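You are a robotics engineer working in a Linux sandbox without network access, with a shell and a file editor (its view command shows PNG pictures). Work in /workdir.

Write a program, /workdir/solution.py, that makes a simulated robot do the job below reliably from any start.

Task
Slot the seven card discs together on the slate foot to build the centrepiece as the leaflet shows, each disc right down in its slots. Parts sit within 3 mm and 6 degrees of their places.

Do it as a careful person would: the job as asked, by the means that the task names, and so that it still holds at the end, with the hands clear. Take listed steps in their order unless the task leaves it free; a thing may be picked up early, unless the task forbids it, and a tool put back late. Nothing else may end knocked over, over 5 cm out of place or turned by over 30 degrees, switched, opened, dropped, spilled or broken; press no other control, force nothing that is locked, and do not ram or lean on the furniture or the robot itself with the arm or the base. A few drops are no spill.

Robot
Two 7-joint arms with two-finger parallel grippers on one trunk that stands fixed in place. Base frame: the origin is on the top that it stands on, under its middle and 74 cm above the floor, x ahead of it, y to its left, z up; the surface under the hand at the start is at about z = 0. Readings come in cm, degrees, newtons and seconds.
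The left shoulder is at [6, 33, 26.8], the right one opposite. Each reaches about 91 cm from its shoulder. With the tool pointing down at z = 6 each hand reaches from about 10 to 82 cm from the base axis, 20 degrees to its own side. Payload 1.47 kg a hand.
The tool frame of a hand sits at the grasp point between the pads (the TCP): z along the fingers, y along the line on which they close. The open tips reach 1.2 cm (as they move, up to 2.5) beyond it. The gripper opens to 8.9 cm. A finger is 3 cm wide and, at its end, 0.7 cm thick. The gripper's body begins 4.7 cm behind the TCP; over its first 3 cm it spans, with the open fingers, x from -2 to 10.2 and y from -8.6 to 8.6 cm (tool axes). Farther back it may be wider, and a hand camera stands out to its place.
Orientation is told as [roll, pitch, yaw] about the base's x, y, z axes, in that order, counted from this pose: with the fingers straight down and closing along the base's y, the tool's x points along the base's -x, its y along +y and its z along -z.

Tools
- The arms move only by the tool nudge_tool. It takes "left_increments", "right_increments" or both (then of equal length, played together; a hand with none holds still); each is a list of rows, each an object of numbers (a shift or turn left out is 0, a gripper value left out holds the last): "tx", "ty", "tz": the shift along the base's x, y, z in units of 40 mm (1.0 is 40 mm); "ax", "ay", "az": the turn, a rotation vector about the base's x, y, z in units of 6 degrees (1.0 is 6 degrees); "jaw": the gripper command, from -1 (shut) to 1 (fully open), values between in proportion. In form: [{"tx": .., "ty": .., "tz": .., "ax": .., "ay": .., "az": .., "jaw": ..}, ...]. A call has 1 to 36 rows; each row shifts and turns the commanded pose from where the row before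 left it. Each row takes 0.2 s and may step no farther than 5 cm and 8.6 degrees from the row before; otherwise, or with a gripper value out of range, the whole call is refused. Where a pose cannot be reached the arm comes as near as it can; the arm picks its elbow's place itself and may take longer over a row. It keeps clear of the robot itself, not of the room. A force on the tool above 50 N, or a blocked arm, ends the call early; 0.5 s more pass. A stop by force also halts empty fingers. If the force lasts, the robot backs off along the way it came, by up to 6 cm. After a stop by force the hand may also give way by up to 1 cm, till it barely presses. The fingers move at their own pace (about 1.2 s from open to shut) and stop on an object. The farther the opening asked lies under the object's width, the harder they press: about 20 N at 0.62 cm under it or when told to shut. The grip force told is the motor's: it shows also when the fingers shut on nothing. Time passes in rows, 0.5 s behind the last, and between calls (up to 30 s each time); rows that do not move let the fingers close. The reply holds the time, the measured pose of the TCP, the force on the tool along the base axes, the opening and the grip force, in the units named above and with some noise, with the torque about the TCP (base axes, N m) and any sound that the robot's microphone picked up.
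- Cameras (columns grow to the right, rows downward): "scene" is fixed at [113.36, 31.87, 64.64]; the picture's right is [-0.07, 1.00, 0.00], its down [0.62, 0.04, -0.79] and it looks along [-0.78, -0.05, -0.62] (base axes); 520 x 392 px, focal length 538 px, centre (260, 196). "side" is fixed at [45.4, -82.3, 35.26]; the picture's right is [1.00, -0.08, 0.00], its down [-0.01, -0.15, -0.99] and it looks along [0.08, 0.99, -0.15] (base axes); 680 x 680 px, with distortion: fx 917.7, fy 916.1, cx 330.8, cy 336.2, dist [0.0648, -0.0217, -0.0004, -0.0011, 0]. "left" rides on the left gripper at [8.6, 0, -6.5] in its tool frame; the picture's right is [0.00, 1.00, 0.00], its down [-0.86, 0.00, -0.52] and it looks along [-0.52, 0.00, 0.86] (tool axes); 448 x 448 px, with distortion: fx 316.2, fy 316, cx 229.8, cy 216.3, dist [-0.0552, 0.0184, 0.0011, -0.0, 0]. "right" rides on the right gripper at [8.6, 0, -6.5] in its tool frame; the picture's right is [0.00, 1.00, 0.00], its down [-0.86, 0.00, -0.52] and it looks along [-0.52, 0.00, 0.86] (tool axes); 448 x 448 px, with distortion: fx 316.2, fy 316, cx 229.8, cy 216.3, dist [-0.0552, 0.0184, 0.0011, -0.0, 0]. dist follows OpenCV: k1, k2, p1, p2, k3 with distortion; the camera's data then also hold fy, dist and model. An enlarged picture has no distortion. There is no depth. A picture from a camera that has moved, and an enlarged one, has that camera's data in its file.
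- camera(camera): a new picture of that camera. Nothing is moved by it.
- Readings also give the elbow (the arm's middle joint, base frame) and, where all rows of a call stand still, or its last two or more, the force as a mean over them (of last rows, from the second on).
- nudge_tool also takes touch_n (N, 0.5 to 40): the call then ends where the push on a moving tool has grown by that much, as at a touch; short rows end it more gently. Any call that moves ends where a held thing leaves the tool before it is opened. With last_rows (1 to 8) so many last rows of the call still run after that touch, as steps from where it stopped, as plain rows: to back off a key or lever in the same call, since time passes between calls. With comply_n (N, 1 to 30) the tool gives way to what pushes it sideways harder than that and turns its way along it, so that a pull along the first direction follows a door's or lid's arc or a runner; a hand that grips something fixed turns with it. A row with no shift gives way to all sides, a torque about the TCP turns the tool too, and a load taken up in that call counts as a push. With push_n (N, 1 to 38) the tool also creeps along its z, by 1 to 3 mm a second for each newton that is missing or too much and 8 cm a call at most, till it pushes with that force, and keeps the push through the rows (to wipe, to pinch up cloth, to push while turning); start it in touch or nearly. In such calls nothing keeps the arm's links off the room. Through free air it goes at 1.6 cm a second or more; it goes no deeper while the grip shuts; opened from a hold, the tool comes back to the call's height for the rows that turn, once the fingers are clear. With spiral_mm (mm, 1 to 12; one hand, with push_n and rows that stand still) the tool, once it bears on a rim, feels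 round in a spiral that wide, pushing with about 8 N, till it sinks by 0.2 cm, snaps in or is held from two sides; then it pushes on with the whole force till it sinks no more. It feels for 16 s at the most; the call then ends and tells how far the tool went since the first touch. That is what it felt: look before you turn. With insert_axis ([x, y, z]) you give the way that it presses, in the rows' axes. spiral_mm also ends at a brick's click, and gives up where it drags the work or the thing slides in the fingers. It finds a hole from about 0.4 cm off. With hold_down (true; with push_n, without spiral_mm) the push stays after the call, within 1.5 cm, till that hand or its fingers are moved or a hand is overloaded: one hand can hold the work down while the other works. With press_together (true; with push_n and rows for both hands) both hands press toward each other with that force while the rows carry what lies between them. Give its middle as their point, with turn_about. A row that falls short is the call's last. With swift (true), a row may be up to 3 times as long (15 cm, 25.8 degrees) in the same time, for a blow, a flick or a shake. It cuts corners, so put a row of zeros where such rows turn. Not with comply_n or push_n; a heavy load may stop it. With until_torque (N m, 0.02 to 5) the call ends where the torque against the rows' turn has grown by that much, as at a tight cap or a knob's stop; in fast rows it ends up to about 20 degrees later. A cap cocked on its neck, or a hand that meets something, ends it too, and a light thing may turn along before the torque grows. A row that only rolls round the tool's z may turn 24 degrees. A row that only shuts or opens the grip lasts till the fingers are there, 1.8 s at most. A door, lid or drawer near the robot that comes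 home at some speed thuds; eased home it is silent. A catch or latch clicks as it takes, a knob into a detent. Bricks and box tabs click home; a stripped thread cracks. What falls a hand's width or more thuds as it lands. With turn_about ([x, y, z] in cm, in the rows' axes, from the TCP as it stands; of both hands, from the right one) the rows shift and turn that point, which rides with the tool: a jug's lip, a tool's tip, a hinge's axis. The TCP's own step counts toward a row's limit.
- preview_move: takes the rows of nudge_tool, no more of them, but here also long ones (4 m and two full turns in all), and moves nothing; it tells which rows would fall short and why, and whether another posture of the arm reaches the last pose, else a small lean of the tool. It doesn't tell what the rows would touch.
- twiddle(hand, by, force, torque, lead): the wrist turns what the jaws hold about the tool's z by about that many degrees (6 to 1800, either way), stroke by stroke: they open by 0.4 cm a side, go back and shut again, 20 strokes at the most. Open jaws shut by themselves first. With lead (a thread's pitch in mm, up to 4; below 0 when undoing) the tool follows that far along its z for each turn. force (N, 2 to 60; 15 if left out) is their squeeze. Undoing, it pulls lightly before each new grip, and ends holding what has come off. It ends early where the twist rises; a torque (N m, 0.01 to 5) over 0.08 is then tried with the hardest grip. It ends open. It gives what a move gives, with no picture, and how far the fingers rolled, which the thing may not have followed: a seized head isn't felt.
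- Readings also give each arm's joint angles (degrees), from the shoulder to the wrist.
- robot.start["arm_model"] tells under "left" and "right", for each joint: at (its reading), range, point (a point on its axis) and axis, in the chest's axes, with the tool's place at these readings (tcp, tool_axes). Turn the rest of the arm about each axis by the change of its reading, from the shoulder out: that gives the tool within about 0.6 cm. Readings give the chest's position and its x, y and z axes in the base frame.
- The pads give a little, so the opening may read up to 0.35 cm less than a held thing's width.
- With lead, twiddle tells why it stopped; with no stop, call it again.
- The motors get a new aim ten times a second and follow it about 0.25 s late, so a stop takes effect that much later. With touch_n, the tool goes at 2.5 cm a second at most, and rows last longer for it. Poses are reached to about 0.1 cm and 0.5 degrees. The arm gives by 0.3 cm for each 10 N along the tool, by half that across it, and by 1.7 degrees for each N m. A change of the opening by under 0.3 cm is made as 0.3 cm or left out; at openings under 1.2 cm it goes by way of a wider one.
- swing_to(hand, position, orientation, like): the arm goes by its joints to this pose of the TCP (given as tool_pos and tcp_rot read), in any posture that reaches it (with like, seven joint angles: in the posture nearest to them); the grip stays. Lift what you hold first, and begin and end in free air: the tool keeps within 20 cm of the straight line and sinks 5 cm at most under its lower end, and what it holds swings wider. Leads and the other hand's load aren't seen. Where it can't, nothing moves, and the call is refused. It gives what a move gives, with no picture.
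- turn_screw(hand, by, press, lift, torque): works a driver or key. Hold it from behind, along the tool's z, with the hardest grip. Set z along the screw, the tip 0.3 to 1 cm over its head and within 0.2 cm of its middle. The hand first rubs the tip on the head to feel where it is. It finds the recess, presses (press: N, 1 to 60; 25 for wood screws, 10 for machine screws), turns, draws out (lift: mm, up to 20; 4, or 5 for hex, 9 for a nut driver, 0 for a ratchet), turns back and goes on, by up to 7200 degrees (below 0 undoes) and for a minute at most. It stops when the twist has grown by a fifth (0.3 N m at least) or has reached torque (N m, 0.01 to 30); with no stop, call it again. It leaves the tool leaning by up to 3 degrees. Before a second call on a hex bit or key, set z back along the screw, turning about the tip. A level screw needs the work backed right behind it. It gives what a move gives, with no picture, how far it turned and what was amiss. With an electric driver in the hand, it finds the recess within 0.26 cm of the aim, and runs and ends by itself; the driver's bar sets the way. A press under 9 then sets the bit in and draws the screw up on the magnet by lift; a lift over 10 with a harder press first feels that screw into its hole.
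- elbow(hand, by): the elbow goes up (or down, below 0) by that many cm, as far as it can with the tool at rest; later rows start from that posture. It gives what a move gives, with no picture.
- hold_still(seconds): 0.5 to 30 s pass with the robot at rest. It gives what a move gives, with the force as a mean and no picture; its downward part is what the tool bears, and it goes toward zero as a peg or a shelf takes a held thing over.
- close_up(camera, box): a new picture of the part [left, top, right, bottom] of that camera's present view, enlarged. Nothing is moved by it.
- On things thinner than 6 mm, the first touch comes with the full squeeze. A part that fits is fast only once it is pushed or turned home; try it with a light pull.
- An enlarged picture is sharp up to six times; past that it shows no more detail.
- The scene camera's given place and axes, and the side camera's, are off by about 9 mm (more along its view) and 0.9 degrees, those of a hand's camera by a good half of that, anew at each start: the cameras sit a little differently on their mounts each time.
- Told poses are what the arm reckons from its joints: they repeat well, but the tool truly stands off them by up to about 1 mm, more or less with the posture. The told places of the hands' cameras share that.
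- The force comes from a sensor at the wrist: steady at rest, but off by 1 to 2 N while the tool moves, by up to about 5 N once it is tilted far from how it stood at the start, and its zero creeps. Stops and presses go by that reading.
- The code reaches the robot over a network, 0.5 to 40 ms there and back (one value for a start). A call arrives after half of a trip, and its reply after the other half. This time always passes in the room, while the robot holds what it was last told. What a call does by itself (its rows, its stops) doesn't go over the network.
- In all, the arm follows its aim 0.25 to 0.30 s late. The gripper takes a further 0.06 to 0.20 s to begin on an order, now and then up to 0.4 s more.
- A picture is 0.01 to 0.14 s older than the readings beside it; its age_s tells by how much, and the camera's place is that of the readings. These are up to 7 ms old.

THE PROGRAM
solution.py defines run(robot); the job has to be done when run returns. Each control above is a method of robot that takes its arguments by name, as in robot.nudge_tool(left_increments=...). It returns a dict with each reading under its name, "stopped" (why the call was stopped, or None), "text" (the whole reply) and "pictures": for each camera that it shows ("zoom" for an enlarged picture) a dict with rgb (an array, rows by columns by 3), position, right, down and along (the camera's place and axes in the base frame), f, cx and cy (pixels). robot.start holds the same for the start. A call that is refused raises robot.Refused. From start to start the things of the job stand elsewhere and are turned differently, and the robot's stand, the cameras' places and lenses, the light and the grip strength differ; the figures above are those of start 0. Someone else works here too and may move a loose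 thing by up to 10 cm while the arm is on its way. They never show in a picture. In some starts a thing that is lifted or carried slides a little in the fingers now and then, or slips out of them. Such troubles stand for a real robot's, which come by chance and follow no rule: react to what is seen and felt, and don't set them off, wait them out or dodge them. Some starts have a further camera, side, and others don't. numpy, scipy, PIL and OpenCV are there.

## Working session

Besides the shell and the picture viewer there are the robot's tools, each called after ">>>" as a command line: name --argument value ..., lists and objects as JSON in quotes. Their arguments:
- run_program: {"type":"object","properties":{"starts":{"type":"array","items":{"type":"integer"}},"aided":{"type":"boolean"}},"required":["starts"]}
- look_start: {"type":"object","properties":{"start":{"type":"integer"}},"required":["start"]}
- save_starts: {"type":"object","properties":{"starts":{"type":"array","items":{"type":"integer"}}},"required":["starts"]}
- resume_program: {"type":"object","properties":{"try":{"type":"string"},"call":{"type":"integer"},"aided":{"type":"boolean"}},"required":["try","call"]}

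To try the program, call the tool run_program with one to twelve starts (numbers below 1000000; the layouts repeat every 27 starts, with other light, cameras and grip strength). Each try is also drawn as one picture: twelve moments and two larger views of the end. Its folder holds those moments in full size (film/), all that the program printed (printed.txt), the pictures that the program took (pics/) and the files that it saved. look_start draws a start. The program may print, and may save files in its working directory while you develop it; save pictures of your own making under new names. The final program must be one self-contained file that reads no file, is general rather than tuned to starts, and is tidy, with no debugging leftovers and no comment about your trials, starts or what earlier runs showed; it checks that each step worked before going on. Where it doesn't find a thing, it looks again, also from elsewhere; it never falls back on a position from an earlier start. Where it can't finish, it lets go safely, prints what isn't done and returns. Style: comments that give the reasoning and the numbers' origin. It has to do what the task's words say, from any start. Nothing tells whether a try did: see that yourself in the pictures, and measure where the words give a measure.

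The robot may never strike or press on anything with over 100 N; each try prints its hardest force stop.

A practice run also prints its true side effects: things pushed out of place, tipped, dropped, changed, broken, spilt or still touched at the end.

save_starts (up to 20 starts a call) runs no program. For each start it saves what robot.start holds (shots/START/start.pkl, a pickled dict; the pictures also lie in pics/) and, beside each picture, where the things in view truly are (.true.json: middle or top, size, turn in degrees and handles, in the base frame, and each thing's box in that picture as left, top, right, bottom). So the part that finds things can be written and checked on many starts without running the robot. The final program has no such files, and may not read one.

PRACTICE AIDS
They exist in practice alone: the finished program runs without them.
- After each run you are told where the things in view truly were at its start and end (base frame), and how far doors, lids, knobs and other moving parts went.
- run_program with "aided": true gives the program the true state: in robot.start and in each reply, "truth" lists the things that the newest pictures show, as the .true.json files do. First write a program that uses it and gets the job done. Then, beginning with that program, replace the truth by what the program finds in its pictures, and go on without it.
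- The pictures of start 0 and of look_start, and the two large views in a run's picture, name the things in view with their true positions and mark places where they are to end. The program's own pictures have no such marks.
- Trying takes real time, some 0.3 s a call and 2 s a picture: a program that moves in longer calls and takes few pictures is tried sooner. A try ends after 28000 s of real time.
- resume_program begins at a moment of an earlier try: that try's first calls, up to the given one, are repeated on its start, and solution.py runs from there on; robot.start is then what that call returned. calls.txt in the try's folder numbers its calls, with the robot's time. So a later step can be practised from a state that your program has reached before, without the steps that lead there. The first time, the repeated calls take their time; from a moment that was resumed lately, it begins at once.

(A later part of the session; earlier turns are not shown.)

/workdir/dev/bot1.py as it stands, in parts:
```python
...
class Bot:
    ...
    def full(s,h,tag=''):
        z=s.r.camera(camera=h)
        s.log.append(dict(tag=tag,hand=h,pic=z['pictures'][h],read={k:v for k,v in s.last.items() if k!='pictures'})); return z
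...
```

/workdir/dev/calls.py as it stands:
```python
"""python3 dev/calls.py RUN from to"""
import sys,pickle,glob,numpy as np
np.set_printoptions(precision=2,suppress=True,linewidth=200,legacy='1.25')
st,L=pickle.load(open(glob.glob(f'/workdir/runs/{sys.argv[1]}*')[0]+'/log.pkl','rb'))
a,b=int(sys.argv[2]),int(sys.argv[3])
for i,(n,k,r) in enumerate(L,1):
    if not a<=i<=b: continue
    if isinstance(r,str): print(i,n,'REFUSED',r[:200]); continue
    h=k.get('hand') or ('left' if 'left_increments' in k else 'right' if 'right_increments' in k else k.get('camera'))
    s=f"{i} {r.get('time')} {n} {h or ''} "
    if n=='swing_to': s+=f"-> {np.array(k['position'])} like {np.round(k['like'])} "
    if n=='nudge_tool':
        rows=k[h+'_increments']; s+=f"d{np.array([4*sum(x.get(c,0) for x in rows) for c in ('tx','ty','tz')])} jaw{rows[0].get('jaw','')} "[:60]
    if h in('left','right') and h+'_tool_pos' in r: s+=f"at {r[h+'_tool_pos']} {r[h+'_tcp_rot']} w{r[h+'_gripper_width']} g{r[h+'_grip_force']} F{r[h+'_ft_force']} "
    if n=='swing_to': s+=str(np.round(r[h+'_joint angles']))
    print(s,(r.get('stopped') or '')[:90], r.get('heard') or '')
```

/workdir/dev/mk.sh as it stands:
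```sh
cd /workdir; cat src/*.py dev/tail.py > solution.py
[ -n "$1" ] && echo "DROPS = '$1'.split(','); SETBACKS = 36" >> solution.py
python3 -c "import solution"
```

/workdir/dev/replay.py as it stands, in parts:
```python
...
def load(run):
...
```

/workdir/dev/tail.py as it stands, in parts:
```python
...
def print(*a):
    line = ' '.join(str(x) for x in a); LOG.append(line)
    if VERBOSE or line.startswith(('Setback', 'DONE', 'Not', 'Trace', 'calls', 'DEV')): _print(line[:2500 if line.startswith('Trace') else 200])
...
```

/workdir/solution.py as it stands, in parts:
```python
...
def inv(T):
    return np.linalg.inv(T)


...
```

View /workdir/view/a.jpg

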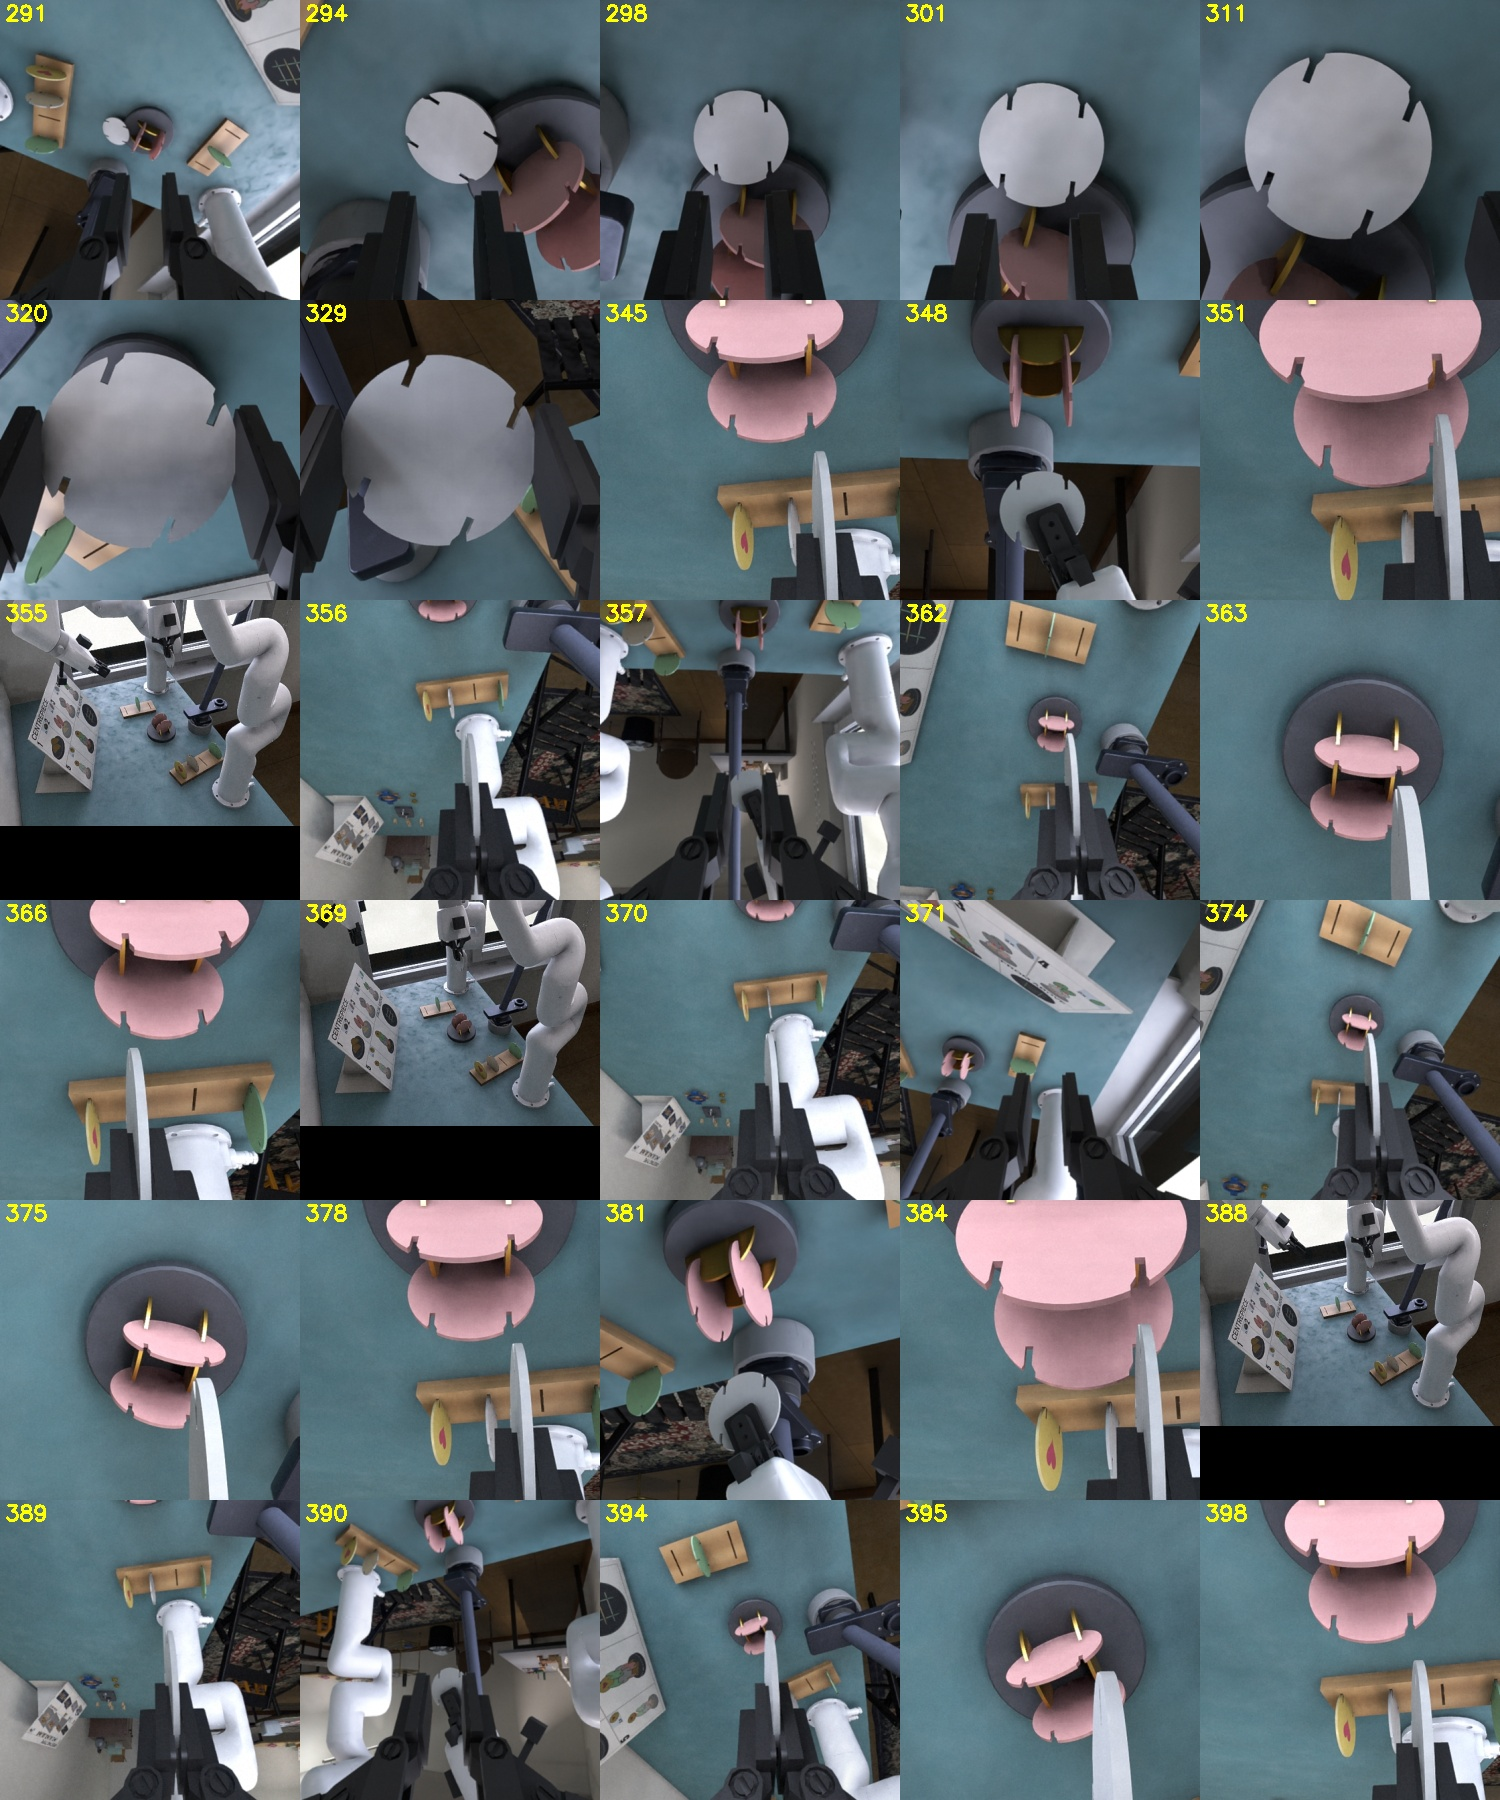

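```bash
cd /workdir; python3 - <<'EOF'
import glob,re,numpy as np
rows=[]
for f in sorted(glob.glob('runs/0[34]*/full.txt')):
    for l in open(f):
        if l.startswith('CHECK'):
            v=[float(x) for x in re.findall(r'-?\d+\.?\d*(?:e-?\d+)?',l)]
            if len(v)==8: rows.append((f[5:17],l.split()[1],v))
a=np.array([r[2] for r in rows]); print(len(a))
good=a[:,6]>0.65
print(np.percentile(np.abs(a[good]),[50,90,99,100],axis=0).round(2))
for r in rows:
    if abs(r[2][3])>1.0 or r[2][6]<0.75: print(r)
EOF
grep -n "CHECK" runs/041_start24/full.txt
python3 dev/calls.py 041_start4 212 220 | cut -c1-200; python3 dev/calls.py 041_start4 240 245 | cut -c1-200;  python3 dev/calls.py 041_start4 404 412 | cut -c1-200; python3 dev/calls.py 041_start4 426 462 | cut -c1-200 | grep nudge; python3 dev/calls.py 041_start4 886 893 | cut -c1-200
```

```text
240
[[0.01 0.02 0.03 0.07 0.09 0.16 0.93 0.81]
 [0.03 0.05 0.08 0.25 0.23 0.42 0.96 0.88]
 [0.05 0.1  0.13 0.43 0.61 0.62 0.99 0.91]
 [0.62 0.11 0.35 3.75 8.41 0.89 1.   0.92]]
('032_start10/', 'grey', [0.07, 0.01, 0.48, 1.12, 2.08, 0.11, 0.2, 0.18])
('032_start10/', 'grey', [-0.21, 0.01, 0.85, 1.27, -2.01, 0.0, 0.5, 0.2])
('032_start19/', 'grey', [-0.12, 0.0, 0.26, 0.24, -0.37, 0.43, 0.32, 0.38])
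('038_start25/', 'green', [0.09, -0.02, -0.02, -0.45, -2.02, 0.14, 0.1, 0.26])
('038_start25/', 'green', [-0.1, 0.01, 0.19, 1.2, -0.11, -0.39, 0.21, 0.22])
('040_start23/', 'pink', [-0.01, -0.05, 0.08, 3.75, 0.07, 0.0, 0.91, 0.83])
72:CHECK pink [-0.03  0.    0.04] [ 0.02  0.06 -0.03] 0.9 0.75
124:CHECK pink [-0.01  0.05  0.02] [ 0.05  0.17 -0.03] 0.95 0.88
212 308.4 nudge_tool left d[ 0.02 -0.01 -3.95] jaw at [57.54, 46.04, 6.79] [0.0, 0.1, -146.9] w7.71 g0.1 F[-0.4, -0.3, -0.1]   
213 309.4 hold_still    
214 None close_up left   
215 312.0 nudge_tool left d[-0.02 -0.05 -4.57] jaw at [57.54, 45.94, 2.23] [0.0, 0.1, -146.9] w7.71 g0.0 F[0.0, -0.4, 0.2]   
216 313.6 nudge_tool left d[ 0.    0.   -0.99] jaw at [57.56, 45.94, 1.66] [0.0, 0.1, -146.9] w7.71 g0.1 F[0.1, -0.7, 0.8]  stopped in row 5 (left hand): the force on the tool changed by as much as wa
217 314.9 nudge_tool left d[0 0 0] jaw0.5056179775280898 at [57.65, 45.99, 1.9] [-0.1, -0.1, -146.5] w6.96 g17.6 F[-0.4, -0.4, 5.1]   
218 315.7 nudge_tool left d[0.  0.  0.3] jaw at [57.54, 45.93, 1.92] [-0.1, -0.2, -146.4] w6.96 g17.3 F[0.3, -0.3, 0.7]   
219 316.6 nudge_tool left d[ 2.1  -2.01  1.17] jaw at [58.93, 44.63, 2.68] [0.2, -11.2, -147.1] w6.73 g0.0 F[-0.1, -0.1, 0.2]  stopped in row 3 (left hand): the held thing left the tool; the commanded
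220 318.2 nudge_tool left d[ 0.  0. 11.] jaw at [58.92, 44.57, 13.65] [0.3, -11.2, -147.2] w6.73 g0.0 F[0.0, -0.3, -0.4]   
240 347.5 nudge_tool left d[-0.04  0.01 -4.58] jaw at [57.5, 45.77, 2.21] [0.1, 0.0, -146.8] w7.71 g0.1 F[0.3, -0.4, -0.2]   
241 349.1 nudge_tool left d[ 0.   -0.   -0.96] jaw at [57.55, 45.75, 1.64] [0.1, 0.1, -146.8] w7.71 g0.2 F[-0.2, -0.5, 0.6]  stopped in row 5 (left hand): the force on the tool changed by as much as w
242 350.5 nudge_tool left d[0 0 0] jaw0.5056179775280898 at [57.68, 45.73, 1.9] [0.0, -0.1, -146.9] w6.96 g16.5 F[-0.5, -1.8, 3.7]   
243 351.2 nudge_tool left d[0.  0.  0.3] jaw at [57.51, 45.82, 1.91] [0.0, -0.2, -146.9] w6.96 g16.5 F[0.4, -0.3, 0.5]   
244 352.4 nudge_tool left d[ 2.13 -1.9   1.18] jaw at [59.64, 43.91, 3.15] [0.1, -16.9, -147.0] w6.32 g0.1 F[-0.1, -0.1, 0.2]  stopped in row 3 (left hand): the held thing left the tool; the commanded
245 354.0 nudge_tool left d[ 0.  0. 12.] jaw at [59.58, 43.88, 15.12] [0.1, -16.9, -147.0] w6.73 g0.0 F[-0.1, -0.5, -0.5]   
404 579.6 nudge_tool left d[-0.03 -0.01 -0.02] jaw at [58.46, 44.23, 6.7] [-0.1, 0.0, -147.1] w7.71 g0.1 F[0.3, -0.3, 0.2]   
405 580.7 nudge_tool left d[ 0.05 -0.01  0.04] jaw at [58.49, 44.22, 6.8] [-0.1, 0.0, -147.1] w7.71 g0.1 F[0.4, -0.4, 0.3]   
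406 581.8 hold_still    
407 None close_up left   
408 584.4 nudge_tool left d[ 0.04 -0.02 -4.51] jaw at [58.5, 44.21, 2.28] [0.3, 0.2, -146.9] w7.71 g0.0 F[0.4, -0.5, 0.0]   
409 585.9 nudge_tool left d[ 0.01 -0.   -1.  ] jaw at [58.58, 44.21, 1.68] [0.2, 0.2, -146.9] w7.71 g0.2 F[0.2, -0.1, 1.0]  stopped in row 5 (left hand): the force on the tool changed by as much as wa
410 588.2 nudge_tool left d[0 0 0] jaw0.5056179775280898 at [58.73, 44.24, 2.1] [0.8, 0.4, -146.9] w6.93 g0.0 F[0.2, -0.7, 0.2]  stopped in row 1 (left hand): the held thing left the tool; the command
411 589.3 hold_still    
412 590.4 nudge_tool left d[0 0 0] jaw0.7303370786516854 at [58.75, 44.24, 2.14] [0.9, 0.4, -147.0] w7.68 g0.1 F[0.4, -0.2, -0.1]   
426 614.6 nudge_tool left d[ 0.03  0.02 -0.01] jaw at [58.87, 43.98, 2.12] [-0.2, 0.1, 31.7] w7.68 g0.1 F[0.6, -0.3, 0.5]   
427 615.7 nudge_tool left d[-0.04 -0.05 -0.01] jaw at [58.75, 43.85, 2.11] [-0.2, 0.1, 31.6] w7.68 g0.0 F[0.6, -0.4, 0.4]   
428 617.3 nudge_tool left d[ 0.   -0.   -0.86] jaw at [58.79, 43.85, 1.67] [-0.1, 0.1, 31.7] w7.68 g0.5 F[0.0, -0.3, 0.7]  stopped in row 5 (left hand): the force on the tool changed by as much as was
429 618.6 nudge_tool left d[0 0 0] jaw0.5056179775280898 at [58.87, 43.91, 1.91] [0.0, 0.0, 31.5] w6.96 g18.5 F[0.5, -0.1, 3.5]   
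430 620.3 nudge_tool left d[0.  0.  0.3] jaw at [58.82, 43.92, 2.16] [0.0, 0.1, 31.5] w6.67 g0.2 F[0.7, -1.1, 2.0]  stopped in row 1 (left hand): the held thing left the tool; the commanded pose is no
431 621.9 nudge_tool left d[ 0.  0. 12.] jaw at [58.78, 43.96, 14.09] [-0.1, 0.0, 31.6] w6.67 g0.0 F[0.5, -0.1, -0.3]   
446 648.2 nudge_tool left d[0 0 0] jaw0.7303370786516854 at [58.7, 44.11, 17.97] [-0.2, -0.1, 43.2] w7.68 g0.0 F[0.7, -0.8, 0.5]   
448 652.5 nudge_tool left d[-0.07  0.01 -6.94] jaw at [58.62, 44.1, 6.8] [-0.1, 0.2, 33.2] w7.68 g0.2 F[0.7, -0.6, 0.3]   
451 656.2 nudge_tool left d[-0.01  0.02 -4.6 ] jaw at [58.52, 44.15, 2.19] [0.2, -0.5, 33.2] w7.68 g0.1 F[0.6, -0.2, 0.4]   
452 657.4 nudge_tool left d[ 0.09 -0.03  0.03] jaw at [58.65, 44.06, 2.16] [-0.1, 0.2, 33.2] w7.68 g0.2 F[0.6, -0.7, 0.2]   
453 658.5 nudge_tool left d[-0.02  0.04  0.03] jaw at [58.63, 44.17, 2.28] [-0.1, 0.2, 33.2] w7.68 g0.0 F[0.7, -0.8, 0.2]   
454 660.2 nudge_tool left d[-0.   -0.   -0.95] jaw at [58.64, 44.14, 1.67] [0.0, 0.2, 33.2] w7.68 g0.7 F[0.1, -0.7, 1.1]  stopped in row 5 (left hand): the force on the tool changed by as much as was 
455 661.6 nudge_tool left d[0 0 0] jaw0.5056179775280898 at [58.7, 44.2, 1.93] [0.0, -0.1, 33.3] w6.93 g18.9 F[0.6, -0.7, 3.7]   
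456 662.4 nudge_tool left d[0.  0.  0.3] jaw at [58.57, 44.19, 1.9] [0.0, 0.0, 33.3] w6.93 g18.1 F[0.7, -0.4, 0.4]   
457 663.5 nudge_tool left d[ 1.07 -0.27  1.19] jaw at [59.75, 43.87, 3.16] [0.0, 17.2, 33.3] w6.93 g18.2 F[0.6, -0.2, 0.4]   
458 664.3 nudge_tool left d[-1.7  -0.99 -0.07] jaw at [57.99, 42.89, 3.04] [0.0, 17.1, 33.3] w6.93 g18.4 F[0.3, -0.6, 0.8]   
459 665.2 nudge_tool left d[0 0 0] jaw0.7303370786516854 at [58.02, 42.89, 3.08] [0.0, 17.2, 33.3] w7.68 g0.1 F[0.7, -0.5, 0.4]   
460 667.0 nudge_tool left d[ 0.  0. 13.] jaw at [58.05, 42.91, 16.1] [-0.1, 16.9, 33.4] w7.63 g0.0 F[0.7, -0.1, 0.6]   
886 None close_up left   
887 1374.3 nudge_tool left d[-0.01 -0.05 -4.52] jaw at [33.55, 3.33, 2.32] [0.2, -0.4, 53.6] w7.71 g0.0 F[0.8, -0.9, 1.0]   
888 1375.5 nudge_tool left d[ 0.11  0.01 -0.09] jaw at [33.68, 3.36, 2.2] [-0.2, 0.0, 53.6] w7.71 g0.1 F[0.8, -0.8, 1.1]   
889 1376.9 nudge_tool left d[ 0.   -0.   -0.98] jaw at [33.69, 3.35, 1.65] [-0.1, 0.0, 53.6] w7.71 g0.5 F[1.0, -0.5, 1.7]  stopped in row 5 (left hand): the force on the tool changed by as much as was
890 1378.1 nudge_tool left d[0 0 0] jaw0.5056179775280898 at [33.72, 3.33, 1.92] [0.0, 0.0, 53.6] w6.79 g1.6 F[-0.9, 0.8, 7.1]   
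891 1379.1 hold_still    
892 1379.9 nudge_tool left d[0.  0.  0.3] jaw at [33.72, 3.33, 1.94] [0.0, 0.0, 53.6] w6.73 g0.3 F[0.4, -0.5, 1.5]   
893 1381.4 nudge_tool left d[ 0.  0. 11.] jaw at [33.71, 3.34, 12.93] [-0.2, 0.0, 53.6] w6.73 g0.0 F[1.0, -0.6, 0.6]   
```

```bash
cd /workdir; cat > dev/t_rim.py <<'EOF'
import pickle,glob,numpy as np,sys
np.set_printoptions(precision=2,suppress=True,linewidth=200,legacy='1.25')
n=[0,0]
for d in sorted(glob.glob('/workdir/runs/0*')):
    if int(d[14:17])<int(sys.argv[1]): continue
    try: st,L=pickle.load(open(d+'/log.pkl','rb'))
    except Exception: continue
    for i,(c,k,r) in enumerate(L):
        if c!='nudge_tool' or isinstance(r,str): continue
        h='left' if 'left_increments' in k else 'right'
        if abs(k[h+'_increments'][0].get('jaw',0)-0.5056)<1e-3 and r[h+'_tool_pos'][2]<2.3:
            seq=[]
            for c2,k2,r2 in L[i+1:i+9]:
                if c2!='nudge_tool' or isinstance(r2,str): continue
                rows=k2.get(h+'_increments')
                if not rows or 'jaw' in rows[0]: seq.append('open'); break
                dz=4*sum(x.get('tz',0) for x in rows); dxy=4*np.hypot(sum(x.get('tx',0) for x in rows),sum(x.get('ty',0) for x in rows))
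                seq.append(f"({dxy:.1f},{dz:.1f})z{r2[h+'_tool_pos'][2]:.2f}g{r2[h+'_grip_force']:.0f}")
                if r2[h+'_grip_force']<2: seq.append('LOST'); break
            ok=seq[-1]=='open' and len(seq)>1; n[ok]+=1
            print(d[14:],i+1,h[0],'z',L[i-1][2][h+'_tool_pos'][2],r[h+'_tool_pos'][2],'w',r[h+'_gripper_width'],'g',r[h+'_grip_force'],'Fz',r[h+'_ft_force'][2],*seq)
print(n)
EOF
python3 dev/t_rim.py 24 | cut -c1-190; cat dev/mkres.py dev/snap.py | head -70
```

```text
026_start4 246 r z 2.08 2.14 w 6.93 g 15.4 Fz 0.9 (0.0,2.0)z4.11g15 (0.0,8.0)z12.12g16 open
028_start19 232 r z 2.21 2.23 w 6.96 g 17.2 Fz 0.8 (0.0,2.0)z4.21g14 (0.0,8.0)z12.23g16 open
028_start19 499 l z 2.08 2.24 w 6.96 g 16.0 Fz 5.5 (0.0,2.0)z4.06g16 (0.0,7.0)z11.03g16 open
028_start25 437 l z 1.62 1.9 w 6.97 g 18.3 Fz 3.6 (0.0,0.3)z1.90g18 (18.2,1.2)z2.55g0 LOST
028_start25 470 l z 1.69 2.06 w 6.67 g 0.2 Fz 1.1 open
028_start25 501 l z 1.67 1.9 w 6.92 g 18.7 Fz 3.2 (0.0,0.3)z1.89g18 (8.1,1.4)z3.35g18 (1.9,-0.1)z3.17g18 open
028_start6 791 l z 1.67 1.89 w 6.96 g 5.4 Fz 5.2 (0.0,0.3)z1.98g5 (0.8,1.3)z3.28g5 (1.9,0.0)z3.24g5 open
031_start19 371 r z 2.09 2.23 w 7.0 g 17.2 Fz 9.8 (0.0,2.0)z4.10g16 (0.0,8.0)z12.11g17 open
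031_start25 319 r z 1.63 1.89 w 6.99 g 17.9 Fz 3.1 (0.0,0.3)z1.90g17 (7.1,1.2)z3.20g18 (1.9,-0.1)z3.12g18 open
031_start25 679 l z 1.65 1.89 w 6.97 g 17.8 Fz 4.5 (0.0,0.3)z1.97g14 (0.1,8.9)z6.44g0 LOST
031_start25 705 l z 1.64 1.9 w 6.97 g 18.4 Fz 3.8 (0.0,0.3)z1.91g18 (0.1,8.9)z10.87g18 (0.9,1.1)z12.01g18 (0.0,-8.7)z3.34g18 (1.8,-0.0)z3.22g18 open
031_start6 365 r z 1.66 1.9 w 6.96 g 4.6 Fz 4.6 (0.0,0.3)z1.96g4 (8.3,1.1)z3.15g4 (1.8,-0.0)z3.05g4 open
031_start6 385 r z 2.14 2.15 w 6.96 g 4.5 Fz 0.2 (0.0,2.0)z4.11g4 (0.0,8.0)z12.08g4 open
031_start6 577 l z 1.69 1.88 w 6.96 g 5.5 Fz 3.8 (0.0,0.3)z1.95g6 (1.9,1.3)z3.33g6 (1.8,-0.1)z3.23g5 open
032_start10 629 r z 1.68 1.96 w 7.0 g 17.2 Fz 3.2 (0.0,0.3)z1.96g17 (4.0,1.1)z2.99g0 LOST
032_start10 658 r z 1.73 1.95 w 6.96 g 17.1 Fz 3.6 (0.0,0.3)z1.99g16 (0.7,1.1)z3.09g1 LOST
032_start10 686 r z 1.7 1.93 w 6.96 g 17.0 Fz 3.3 (0.0,0.3)z1.93g16 (0.7,1.2)z3.21g0 LOST
032_start10 714 r z 1.7 2.17 w 6.64 g 0.1 Fz 2.1 open
032_start10 731 l z 1.67 1.92 w 7.0 g 16.9 Fz 4.4 (0.0,0.3)z1.92g16 (0.8,1.2)z3.18g17 (1.9,-0.1)z3.06g16 open
032_start10 753 l z 2.14 2.16 w 6.96 g 16.3 Fz 0.3 (0.0,2.0)z4.12g16 (0.0,8.0)z12.17g17 open
032_start10 795 r z 1.68 1.9 w 6.96 g 17.5 Fz 5.1 (0.0,0.3)z2.27g2 (0.0,8.0)z6.03g0 LOST
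032_start10 821 r z 1.69 1.93 w 6.96 g 17.2 Fz 4.7 (0.0,0.3)z2.02g17 (5.4,1.1)z3.04g17 (1.8,0.1)z3.11g17 open
032_start10 842 r z 2.23 2.27 w 6.92 g 15.8 Fz 0.9 (0.0,2.0)z4.17g16 (0.0,8.0)z12.15g16 open
032_start13 191 r z 2.17 2.12 w 6.92 g 15.3 Fz 0.7 (0.0,2.0)z4.10g16 (0.0,9.0)z13.09g16 open
032_start19 325 r z 2.22 2.24 w 6.92 g 16.3 Fz 1.1 (0.0,2.0)z4.24g15 (0.0,8.0)z12.26g16 open
032_start19 408 r z 1.63 1.9 w 7.0 g 15.8 Fz 7.9 (0.0,0.3)z1.87g16 (5.8,1.4)z3.37g16 (2.0,-0.1)z3.18g16 open
034_start13 99 l z 1.7 1.87 w 7.0 g 16.7 Fz 7.4 (0.0,0.3)z1.91g17 (8.9,1.2)z3.12g17 (1.9,-0.0)z3.09g16 open
034_start13 123 l z 2.19 2.21 w 7.0 g 17.6 Fz 0.3 (1.5,0.4)z2.56g18 (0.0,13.0)z15.58g18 open
038_start25 113 l z 1.68 1.91 w 6.97 g 19.2 Fz 5.0 (0.0,0.3)z1.96g18 (0.7,1.3)z3.27g18 (1.8,0.0)z3.26g18 open
041_start15 640 r z 1.65 1.84 w 7.0 g 6.2 Fz 5.4 (0.0,0.3)z2.02g3 (8.3,1.1)z2.44g0 LOST
041_start15 679 l z 1.64 1.83 w 6.96 g 6.1 Fz 4.4 (0.0,0.3)z1.96g6 (7.1,1.1)z3.06g5 (1.9,0.0)z3.09g6 open
041_start15 697 l z 2.21 2.21 w 6.96 g 3.6 Fz -0.2 (0.0,2.0)z4.22g4 (0.0,8.0)z12.23g4 open
041_start24 858 l z 1.65 1.93 w 6.95 g 16.6 Fz 4.2 (0.0,0.3)z1.94g16 (3.0,1.3)z3.26g16 (2.0,0.0)z3.31g16 open
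041_start24 971 r z 2.01 2.21 w 6.93 g 17.0 Fz 4.8 (0.0,2.0)z4.03g17 (0.0,8.0)z12.04g16 open
041_start4 217 l z 1.66 1.9 w 6.96 g 17.6 Fz 5.1 (0.0,0.3)z1.92g17 (2.9,1.2)z2.68g0 LOST
041_start4 242 l z 1.64 1.9 w 6.96 g 16.5 Fz 3.7 (0.0,0.3)z1.91g16 (2.9,1.2)z3.15g0 LOST
041_start4 267 l z 1.68 1.91 w 6.96 g 16.7 Fz 3.9 (0.0,0.3)z1.92g17 (1.0,1.2)z2.60g0 LOST
041_start4 297 l z 1.67 1.9 w 6.96 g 17.8 Fz 3.7 (0.0,0.3)z1.93g17 (0.9,1.2)z3.06g0 LOST
041_start4 324 l z 1.66 1.89 w 6.96 g 17.0 Fz 4.4 (0.0,0.3)z1.89g17 (0.8,1.2)z3.19g0 LOST
041_start4 350 l z 1.66 1.89 w 6.93 g 17.8 Fz 4.5 (0.0,0.3)z2.02g13 (1.0,1.1)z2.30g0 LOST
041_start4 380 l z 1.64 1.92 w 6.96 g 18.3 Fz 3.5 (0.0,0.3)z1.93g18 (1.2,1.2)z2.73g0 LOST
041_start4 410 l z 1.68 2.1 w 6.93 g 0.0 Fz 0.2 open
041_start4 429 l z 1.67 1.91 w 6.96 g 18.5 Fz 3.5 (0.0,0.3)z2.16g0 LOST
041_start4 455 l z 1.67 1.93 w 6.93 g 18.9 Fz 3.7 (0.0,0.3)z1.90g18 (1.1,1.2)z3.16g18 (2.0,-0.1)z3.04g18 open
041_start4 476 l z 2.25 2.27 w 6.93 g 18.6 Fz 0.6 (1.5,0.4)z2.67g19 (0.0,12.0)z14.67g18 open
041_start4 831 r z 1.67 1.92 w 6.99 g 17.8 Fz 3.7 (0.0,0.3)z2.00g18 (8.7,1.1)z3.06g17 (1.9,0.0)z3.06g17 open
041_start4 890 l z 1.65 1.92 w 6.79 g 1.6 Fz 7.1 (0.0,0.3)z1.94g0 LOST
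041_start4 921 r z 1.71 1.95 w 6.96 g 17.1 Fz 5.0 (0.0,0.3)z1.95g17 (5.4,1.1)z3.10g16 (1.9,-0.0)z3.07g17 open
041_start4 966 l z 1.64 1.9 w 6.96 g 15.0 Fz 6.1 (0.0,0.3)z1.91g16 (0.3,1.2)z2.95g0 LOST
041_start4 993 l z 1.66 1.9 w 6.96 g 17.3 Fz 7.0 (0.0,0.3)z1.92g18 (0.3,1.2)z3.07g0 LOST
041_start4 1023 l z 1.67 1.9 w 6.93 g 17.6 Fz 6.0 (0.0,0.3)z1.90g18 (0.9,1.2)z3.10g18 (2.0,-0.0)z3.12g18 open
041_start4 1069 l z 1.66 1.9 w 6.96 g 18.3 Fz 5.0 (0.0,0.3)z2.24g2 LOST
041_start4 1095 l z 1.67 1.93 w 6.96 g 17.7 Fz 6.4 (0.0,0.3)z1.93g17 (1.1,1.1)z3.13g16 (1.9,-0.1)z2.99g17 open
041_start4 1135 l z 1.64 1.91 w 6.93 g 17.3 Fz 5.0 (0.0,0.3)z1.93g17 (8.8,1.1)z2.63g0 LOST
041_start4 1163 l z 1.65 1.89 w 6.96 g 17.1 Fz 6.3 (0.0,0.3)z1.91g17 (6.7,1.2)z2.46g0 LOST
[24, 31]
"""python3 dev/mkres.py snapfile : build solution.py that goes on from this snapshot for one disc"""
import sys,os,pickle,glob,zlib,base64,cv2,numpy as np
os.system('sh /workdir/dev/mk.sh')
s=pickle.load(open(sys.argv[1],'rb')); d=glob.glob(f"/workdir/runs/{s['run']}*")[0]; st,_=pickle.load(open(d+'/log.pkl','rb')); st.pop('truth',None)
for c,p in st['pictures'].items(): p['rgb']=cv2.imread(f'{d}/pics/000_{c}.png')*0
open('/workdir/solution.py','a').write(f"SETBACKS = 12\nRESTORE = {base64.b64encode(zlib.compress(pickle.dumps((st,s))))!r}\n")
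"""restore(file) -> Job in that state, with the present source"""
import glob,sys,os
for f in sorted(glob.glob('/workdir/src/*.py'))+['/workdir/dev/tail.py']: exec(compile(open(f).read(),f,'exec'))
class Still:
    class Refused(Exception): pass
def restore(file):
    s=pickle.load(open(file,'rb')); d=glob.glob(f"/workdir/runs/{s['run']}*")[0]
    st,_=pickle.load(open(d+'/log.pkl','rb'))
    for c,p in st['pictures'].items(): p['rgb']=cv2.imread(f'{d}/pics/000_{c}.png')[:,:,::-1]
    r=Still(); r.start=st; job=Job(r); b=job.body; b.readings.update(s['readings']); b.table=s['table']; b.camera_errors=s['errors']; job.lost=[]
    for h in HANDS: b.arms[h].cover(GAP)
    for kind,name,T,discs in s['things']:
        if kind=='Stray':
            t=Stray(Part(DISC[discs[0][0]],None,discs[0][0]),T[:3,3] if T is not None else None,T); t.parts[0].place=discs[0][1]; b.things.append(t); continue
        t=next(t for t in b.things if t.name==name); t.T=T
        for x in t.discs(): t.remove(x)
        t.parts+=[Part(DISC[c],p,c) for c,p in discs]
    return job
```

```bash
cd /workdir; cat > dev/x_rim.py <<'EOF'
import numpy as np, itertools, math
from scipy.spatial.transform import Rotation
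def run(robot):
    h = HAND; R = dict(robot.start); rng = np.random.default_rng(1)
    def call(n, **k):
        r = getattr(robot, n)(**k); R.update(r); return r
    def rows(rs, **k): return call('nudge_tool', **{h + '_increments': rs}, **k)
    def jaw(w): rows([{'jaw': 2 * w / 8.9 - 1}])
    def move(p, rot, step=2.5, rest=0, **k):
        d = np.array(p) - R[h + '_tool_pos']
        t = (rot * Rotation.from_euler('xyz', R[h + '_tcp_rot'], degrees=True).inv()).as_rotvec(degrees=True)
        n = max(1, math.ceil(np.linalg.norm(d) / step), math.ceil(np.linalg.norm(t) / 6))
        row = dict(zip(('tx', 'ty', 'tz', 'ax', 'ay', 'az'), (np.r_[d / 4, t / 6] / n).tolist()))
        return rows([row] * n + [{'tx': 0.0}] * rest, **k)
    def st(): return f"z{R[h+'_tool_pos'][2]:.2f} w{R[h+'_gripper_width']:.2f} g{R[h+'_grip_force']:.1f} F{R[h+'_ft_force'][2]:.1f} |"
    xy = np.array(R[h + '_tool_pos'][:2]); yaw0 = R[h + '_tcp_rot'][2]; off = None
    for rep in range(REPS):
        for asked, extra in VARIANTS:
            yaw = yaw0 + rng.uniform(-6, 6); rot = Rotation.from_euler('z', yaw, degrees=True)
            jaw(7.7); move([*xy, 6], rot)
            r = call('camera', camera=h)
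            t = min((t for t in r['truth'] if 'disc' in t['name'] and 'rack' not in t['name']), key=lambda t: np.hypot(*(np.array(t['middle'][:2]) - xy)))
            xy = np.array(t['middle'][:2])
            move([*xy, 2.2], rot, rest=2); move([*xy, 2.2], rot, rest=2)
            move([*xy, 1.2], rot, step=0.2, touch_n=3)
            if extra: rows([{'tz': -extra / 4}])
            s = f"asked {asked} extra {extra} " + st()
            jaw(asked); call('hold_still', seconds=0.5); s += st()
            rows([{'tz': (0.6 + extra) / 12}] * 3); s += st()
            rows([{'tz': 0.25}]); s += st()
            p = R[h + '_tool_pos']
            move(p, rot * Rotation.from_euler('y', 17, degrees=True)); move(np.add(p, (1, 0, 0)), rot); move(p, rot); s += st()
            print('HELD' if R[h + '_gripper_width'] > 6.85 and R[h + '_grip_force'] > 0.8 else 'lost', s)
            move([*xy, 2.05], rot)
EOF
(cat dev/x_rim.py; echo "HAND='left'; REPS=4; VARIANTS=[(6.7,0),(6.85,0),(6.92,0),(6.7,0.3),(6.85,0.3),(6.85,-0.2)]") > solution.py; python3 - <<'EOF'
import pickle
st,L=pickle.load(open('/workdir/runs/041_start4/log.pkl','rb')); print(L[213][2].get('truth'))
EOF
```

```text
[{'name': 'slate foot', 'centre': [47.9, 22.4, 2.8], 'size': [12.0, 12.0, 5.5], 'yaw': 16.0, 'tilt': 0, 'foot_top_z': [0.0, 5.5]}, {'name': 'slotted disc', 'centre': [46.0, 21.8, 5.6], 'size': [7.0, 0.2, 7.0], 'yaw': -74.0, 'tilt': 180, 'foot_top_z': [2.1, 9.1]}, {'name': 'slotted disc', 'centre': [57.6, 46.0, 0.1], 'size': [7.0, 0.2, 7.0], 'yaw': 1.0, 'tilt': 90, 'foot_top_z': [0.0, 0.2]}, {'name': 'slotted disc', 'centre': [32.7, 14.0, 4.2], 'size': [7.0, 0.2, 7.0], 'yaw': 54.0, 'tilt': 2, 'foot_top_z': [0.6, 7.8]}, {'name': 'slotted disc', 'centre': [57.5, 32.6, 4.2], 'size': [7.0, 0.2, 7.0], 'yaw': 33.0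, 'tilt': 2, 'foot_top_z': [0.6, 7.8]}, {'name': 'slotted disc', 'centre': [41.9, 7.3, 4.2], 'size': [7.0, 0.2, 7.0], 'yaw': 53.0, 'tilt': 7, 'foot_top_z': [0.6, 7.8]}, {'name': 'slotted disc', 'centre': [54.6, 37.3, 4.2], 'size': [7.0, 0.2, 7.0], 'yaw': 33.0, 'tilt': 1, 'foot_top_z': [0.7, 7.7]}, {'name': 'slotted disc', 'centre': [28.3, 17.3, 4.2], 'size': [7.0, 0.2, 7.0], 'yaw': 53.0, 'tilt': 2, 'foot_top_z': [0.6, 7.8]}, {'name': 'disc rack', 'centre': [54.7, 37.3, 0.8], 'size': [7.0, 15.0, 1.6], 'yaw': 33.0, 'tilt': 0, 'foot_top_z': [0.0, 1.6]}, {'name': 'leaflet', 'centre': [33.2, 47.5, 13.3], 'size': [42.0, 19.3, 26.5], 'yaw': 37.0, 'tilt': 0, 'foot_top_z': [0.0, 26.5]}, {'name': 'disc rack', 'centre': [35.0, 12.4, 0.8], 'size': [7.0, 20.5, 1.6], 'yaw': 54.0, 'tilt': 0, 'foot_top_z': [0.0, 1.6]}]
```

```bash
cd /workdir; sed -i "s/t\['middle'\]/t['centre']/g" dev/x_rim.py; (cat dev/x_rim.py; echo "HAND='left'; REPS=4; VARIANTS=[(6.7,0),(6.85,0),(6.92,0),(6.7,0.3),(6.85,0.3),(6.85,-0.2)]") > solution.py
```

```text
(no output)
```

>>> resume_program --try "041_start4" --call 213 --aided true

```text
start 4: the program ran to its end; ended at 671 s after 348 calls; force stops 0; side effects: cp pink2 is still touched; picture: runs/042_start4/film.png
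truly, at the start (base frame, cm): slate foot middle [47.9, 22.4, 2.8], turned 16.0 degrees; slotted disc middle [37.3, 10.7, 4.2], turned 54.0 degrees; slotted disc middle [51.5, 41.9, 4.2], turned 33.0 degrees; slotted disc middle [32.9, 13.9, 4.2], turned 54.0 degrees; slotted disc middle [57.5, 32.7, 4.2], turned 33.0 degrees; slotted disc middle [41.8, 7.4, 4.2], turned 54.0 degrees; slotted disc middle [54.5, 37.3, 4.2], turned 33.0 degrees; slotted disc middle [28.5, 17.2, 4.2], turned 54.0 degrees; leaflet middle [33.2, 47.5, 13.3], turned 37.0 degrees; disc rack middle [54.6, 37.3, 0.8], turned 33.0 degrees; disc rack middle [35.2, 12.4, 0.8], turned 54.0 degrees
truly, at the end (base frame, cm): slate foot middle [47.9, 22.4, 2.8], turned 16.0 degrees; slotted disc middle [46.0, 21.8, 5.6], turned -74.0 degrees; slotted disc middle [61.2, 43.4, 0.1], turned -6.0 degrees; slotted disc middle [32.7, 14.0, 4.2], turned 54.0 degrees; slotted disc middle [57.5, 32.6, 4.2], turned 33.0 degrees; slotted disc middle [41.9, 7.3, 4.2], turned 53.0 degrees; slotted disc middle [54.6, 37.3, 4.2], turned 33.0 degrees; slotted disc middle [28.3, 17.3, 4.2], turned 53.0 degrees; disc rack middle [54.6, 37.3, 0.8], turned 33.0 degrees; leaflet middle [33.2, 47.5, 13.3], turned 37.0 degrees; disc rack middle [35.0, 12.4, 0.8], turned 54.0 degrees
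 w6.96 g16.2 F-0.2 |z3.29 w6.73 g0.0 F-0.4 |z3.30 w6.73 g0.0 F-0.1 |
HELD asked 6.85 extra 0 z1.68 w7.63 g0.0 F1.0 |z1.89 w6.93 g11.5 F4.1 |z2.27 w6.93 g11.7 F-0.3 |z3.27 w6.93 g11.2 F0.0 |z3.29 w6.93 g10.8 F0.1 |
lost asked 6.92 extra 0 z1.64 w7.77 g0.7 F0.6 |z1.85 w6.99 g1.4 F3.8 |z2.22 w6.96 g0.1 F0.0 |z3.20 w6.96 g0.1 F0.4 |z3.14 w6.96 g0.0 F-0.3 |
lost asked 6.7 extra 0.3 z1.65 w7.71 g1.6 F5.4 |z1.91 w6.96 g16.6 F8.4 |z2.32 w6.96 g16.7 F0.2 |z3.26 w6.96 g16.9 F-0.3 |z3.24 w6.73 g0.1 F0.1 |
lost asked 6.85 extra 0.3 z1.63 w7.77 g1.6 F4.2 |z1.92 w6.96 g15.5 F9.1 |z2.24 w6.84 g0.1 F0.0 |z3.24 w6.79 g0.0 F0.0 |z3.19 w6.79 g0.1 F-0.2 |
HELD asked 6.85 extra -0.2 z1.87 w7.71 g0.1 F0.1 |z1.89 w6.93 g2.6 F0.8 |z2.24 w6.93 g2.7 F-0.4 |z3.27 w6.93 g3.3 F-0.2 |z3.41 w6.93 g3.2 F-0.1 |
lost asked 6.7 extra 0 z1.65 w7.71 g0.5 F0.7 |z1.92 w6.93 g17.8 F3.2 |z2.20 w6.73 g0.0 F-0.4 |z3.15 w6.73 g0.0 F-0.1 |z3.09 w6.73 g0.0 F0.2 |
lost asked 6.85 extra 0 z1.66 w7.68 g0.2 F0.5 |z2.00 w6.87 g1.0 F2.2 |z2.51 w6.84 g0.1 F-0.3 |z3.48 w6.84 g0.1 F-0.1 |z3.48 w6.84 g0.1 F-0.1 |
HELD asked 6.92 extra 0 z1.65 w7.68 g0.3 F1.0 |z1.87 w6.96 g2.3 F3.0 |z2.27 w6.96 g1.5 F0.2 |z3.29 w6.96 g2.0 F-0.2 |z3.37 w6.96 g1.5 F0.0 |
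lost asked 6.7 extra 0.3 z1.64 w7.77 g1.6 F5.2 |z1.91 w6.93 g17.6 F8.5 |z2.30 w6.23 g0.1 F0.2 |z3.28 w6.73 g0.1 F0.0 |z3.24 w6.73 g0.1 F0.0 |
HELD asked 6.85 extra 0.3 z1.62 w7.80 g2.7 F5.6 |z1.93 w6.96 g26.6 F11.3 |z2.17 w6.96 g3.6 F0.0 |z3.17 w6.96 g3.5 F0.0 |z3.09 w6.96 g3.2 F-0.2 |
HELD asked 6.85 extra -0.2 z1.86 w7.71 g0.0 F-0.3 |z1.89 w6.96 g3.7 F0.7 |z2.20 w6.96 g3.4 F0.0 |z3.21 w6.96 g3.2 F0.1 |z3.18 w6.96 g3.2 F-0.1 |
lost asked 6.7 extra 0 z1.66 w7.71 g0.3 F1.2 |z1.91 w6.93 g17.7 F3.3 |z2.18 w6.73 g0.3 F0.0 |z3.16 w6.73 g0.1 F0.0 |z3.15 w6.73 g0.0 F0.2 |
HELD asked 6.85 extra 0 z1.66 w7.71 g0.0 F0.5 |z1.90 w6.93 g2.0 F0.1 |z2.47 w6.93 g1.3 F0.2 |z3.51 w6.93 g1.5 F-0.2 |z3.49 w6.93 g1.8 F0.1 |
HELD asked 6.92 extra 0 z1.65 w7.71 g0.3 F1.3 |z1.86 w6.99 g1.6 F3.3 |z2.28 w6.99 g1.5 F0.4 |z3.22 w6.99 g1.5 F0.2 |z3.18 w6.99 g1.4 F0.0 |
HELD asked 6.7 extra 0.3 z1.65 w7.71 g1.3 F6.1 |z1.90 w6.93 g16.2 F7.7 |z2.20 w6.93 g16.1 F0.4 |z3.23 w6.93 g16.8 F0.3 |z3.28 w6.93 g16.3 F0.1 |
lost asked 6.85 extra 0.3 z1.65 w7.71 g1.9 F5.8 |z1.89 w6.96 g17.5 F8.3 |z2.24 w6.79 g0.1 F0.2 |z3.23 w6.79 g0.1 F0.3 |z3.23 w6.79 g0.0 F0.3 |
lost asked 6.85 extra -0.2 z1.86 w7.71 g0.0 F0.4 |z1.89 w6.99 g9.0 F1.4 |z2.17 w6.87 g0.1 F0.7 |z3.17 w6.87 g0.0 F0.0 |z3.15 w6.87 g0.1 F0.2 |
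```

```bash
cd /workdir; sort -k3,3 -k5,5 -s runs/042_start4/printed.txt | cut -c1-170
```

```text
lost asked 6.7 extra 0 z1.66 w7.71 g0.4 F0.6 |z1.89 w6.96 g17.0 F3.6 |z2.23 w6.96 g16.9 F-0.1 |z3.19 w6.96 g16.6 F-0.1 |z3.22 w6.73 g0.0 F0.2 |
lost asked 6.7 extra 0 z1.67 w7.68 g0.1 F1.0 |z1.90 w6.96 g16.6 F3.7 |z2.24 w6.96 g16.2 F-0.2 |z3.29 w6.73 g0.0 F-0.4 |z3.30 w6.73 g0.0 F-0.1 |
lost asked 6.7 extra 0 z1.65 w7.71 g0.5 F0.7 |z1.92 w6.93 g17.8 F3.2 |z2.20 w6.73 g0.0 F-0.4 |z3.15 w6.73 g0.0 F-0.1 |z3.09 w6.73 g0.0 F0.2 |
lost asked 6.7 extra 0 z1.66 w7.71 g0.3 F1.2 |z1.91 w6.93 g17.7 F3.3 |z2.18 w6.73 g0.3 F0.0 |z3.16 w6.73 g0.1 F0.0 |z3.15 w6.73 g0.0 F0.2 |
lost asked 6.7 extra 0.3 z1.65 w7.68 g1.0 F4.5 |z1.88 w6.96 g16.7 F7.4 |z2.24 w6.96 g15.4 F-0.1 |z3.26 w6.96 g15.5 F-0.3 |z3.28 w6.73 g0.0 F-0.4 |
lost asked 6.7 extra 0.3 z1.65 w7.71 g1.6 F5.4 |z1.91 w6.96 g16.6 F8.4 |z2.32 w6.96 g16.7 F0.2 |z3.26 w6.96 g16.9 F-0.3 |z3.24 w6.73 g0.1 F0.1 |
lost asked 6.7 extra 0.3 z1.64 w7.77 g1.6 F5.2 |z1.91 w6.93 g17.6 F8.5 |z2.30 w6.23 g0.1 F0.2 |z3.28 w6.73 g0.1 F0.0 |z3.24 w6.73 g0.1 F0.0 |
HELD asked 6.7 extra 0.3 z1.65 w7.71 g1.3 F6.1 |z1.90 w6.93 g16.2 F7.7 |z2.20 w6.93 g16.1 F0.4 |z3.23 w6.93 g16.8 F0.3 |z3.28 w6.93 g16.3 F0.1 |
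lost asked 6.85 extra -0.2 z1.92 w7.63 g0.1 F-0.3 |z1.98 w6.87 g0.7 F1.8 |z2.24 w6.84 g0.0 F0.6 |z3.24 w6.84 g0.1 F0.1 |z3.23 w6.84 g0.1 F0.0 |
HELD asked 6.85 extra -0.2 z1.87 w7.71 g0.1 F0.1 |z1.89 w6.93 g2.6 F0.8 |z2.24 w6.93 g2.7 F-0.4 |z3.27 w6.93 g3.3 F-0.2 |z3.41 w6.93 g3.2 F-0.1 |
HELD asked 6.85 extra -0.2 z1.86 w7.71 g0.0 F-0.3 |z1.89 w6.96 g3.7 F0.7 |z2.20 w6.96 g3.4 F0.0 |z3.21 w6.96 g3.2 F0.1 |z3.18 w6.96 g3.2 F-0.1 |
lost asked 6.85 extra -0.2 z1.86 w7.71 g0.0 F0.4 |z1.89 w6.99 g9.0 F1.4 |z2.17 w6.87 g0.1 F0.7 |z3.17 w6.87 g0.0 F0.0 |z3.15 w6.87 g0.1 F0.2 |
lost asked 6.85 extra 0 z1.66 w7.77 g0.1 F0.9 |z1.87 w6.96 g7.2 F4.6 |z2.19 w6.87 g0.2 F-0.2 |z3.15 w6.87 g0.0 F-0.1 |z3.14 w6.87 g0.0 F0.3 |
HELD asked 6.85 extra 0 z1.68 w7.63 g0.0 F1.0 |z1.89 w6.93 g11.5 F4.1 |z2.27 w6.93 g11.7 F-0.3 |z3.27 w6.93 g11.2 F0.0 |z3.29 w6.93 g10.8 F0.1 |
lost asked 6.85 extra 0 z1.66 w7.68 g0.2 F0.5 |z2.00 w6.87 g1.0 F2.2 |z2.51 w6.84 g0.1 F-0.3 |z3.48 w6.84 g0.1 F-0.1 |z3.48 w6.84 g0.1 F-0.1 |
HELD asked 6.85 extra 0 z1.66 w7.71 g0.0 F0.5 |z1.90 w6.93 g2.0 F0.1 |z2.47 w6.93 g1.3 F0.2 |z3.51 w6.93 g1.5 F-0.2 |z3.49 w6.93 g1.8 F0.1 |
lost asked 6.85 extra 0.3 z1.65 w7.77 g1.0 F5.6 |z1.87 w6.96 g3.5 F8.7 |z2.21 w6.99 g1.3 F-0.3 |z3.21 w6.84 g0.1 F-0.3 |z3.29 w6.84 g0.1 F0.0 |
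lost asked 6.85 extra 0.3 z1.63 w7.77 g1.6 F4.2 |z1.92 w6.96 g15.5 F9.1 |z2.24 w6.84 g0.1 F0.0 |z3.24 w6.79 g0.0 F0.0 |z3.19 w6.79 g0.1 F-0.2 |
HELD asked 6.85 extra 0.3 z1.62 w7.80 g2.7 F5.6 |z1.93 w6.96 g26.6 F11.3 |z2.17 w6.96 g3.6 F0.0 |z3.17 w6.96 g3.5 F0.0 |z3.09 w6.96 g3.2 F-0.2 |
lost asked 6.85 extra 0.3 z1.65 w7.71 g1.9 F5.8 |z1.89 w6.96 g17.5 F8.3 |z2.24 w6.79 g0.1 F0.2 |z3.23 w6.79 g0.1 F0.3 |z3.23 w6.79 g0.0 F0.3 |
HELD asked 6.92 extra 0 z1.66 w7.68 g0.1 F0.9 |z1.89 w6.96 g2.2 F2.9 |z2.27 w6.96 g1.6 F0.4 |z3.25 w6.96 g2.0 F0.3 |z3.29 w6.96 g1.9 F-0.1 |
lost asked 6.92 extra 0 z1.64 w7.77 g0.7 F0.6 |z1.85 w6.99 g1.4 F3.8 |z2.22 w6.96 g0.1 F0.0 |z3.20 w6.96 g0.1 F0.4 |z3.14 w6.96 g0.0 F-0.3 |
HELD asked 6.92 extra 0 z1.65 w7.68 g0.3 F1.0 |z1.87 w6.96 g2.3 F3.0 |z2.27 w6.96 g1.5 F0.2 |z3.29 w6.96 g2.0 F-0.2 |z3.37 w6.96 g1.5 F0.0 |
HELD asked 6.92 extra 0 z1.65 w7.71 g0.3 F1.3 |z1.86 w6.99 g1.6 F3.3 |z2.28 w6.99 g1.5 F0.4 |z3.22 w6.99 g1.5 F0.2 |z3.18 w6.99 g1.4 F0.0 |
```

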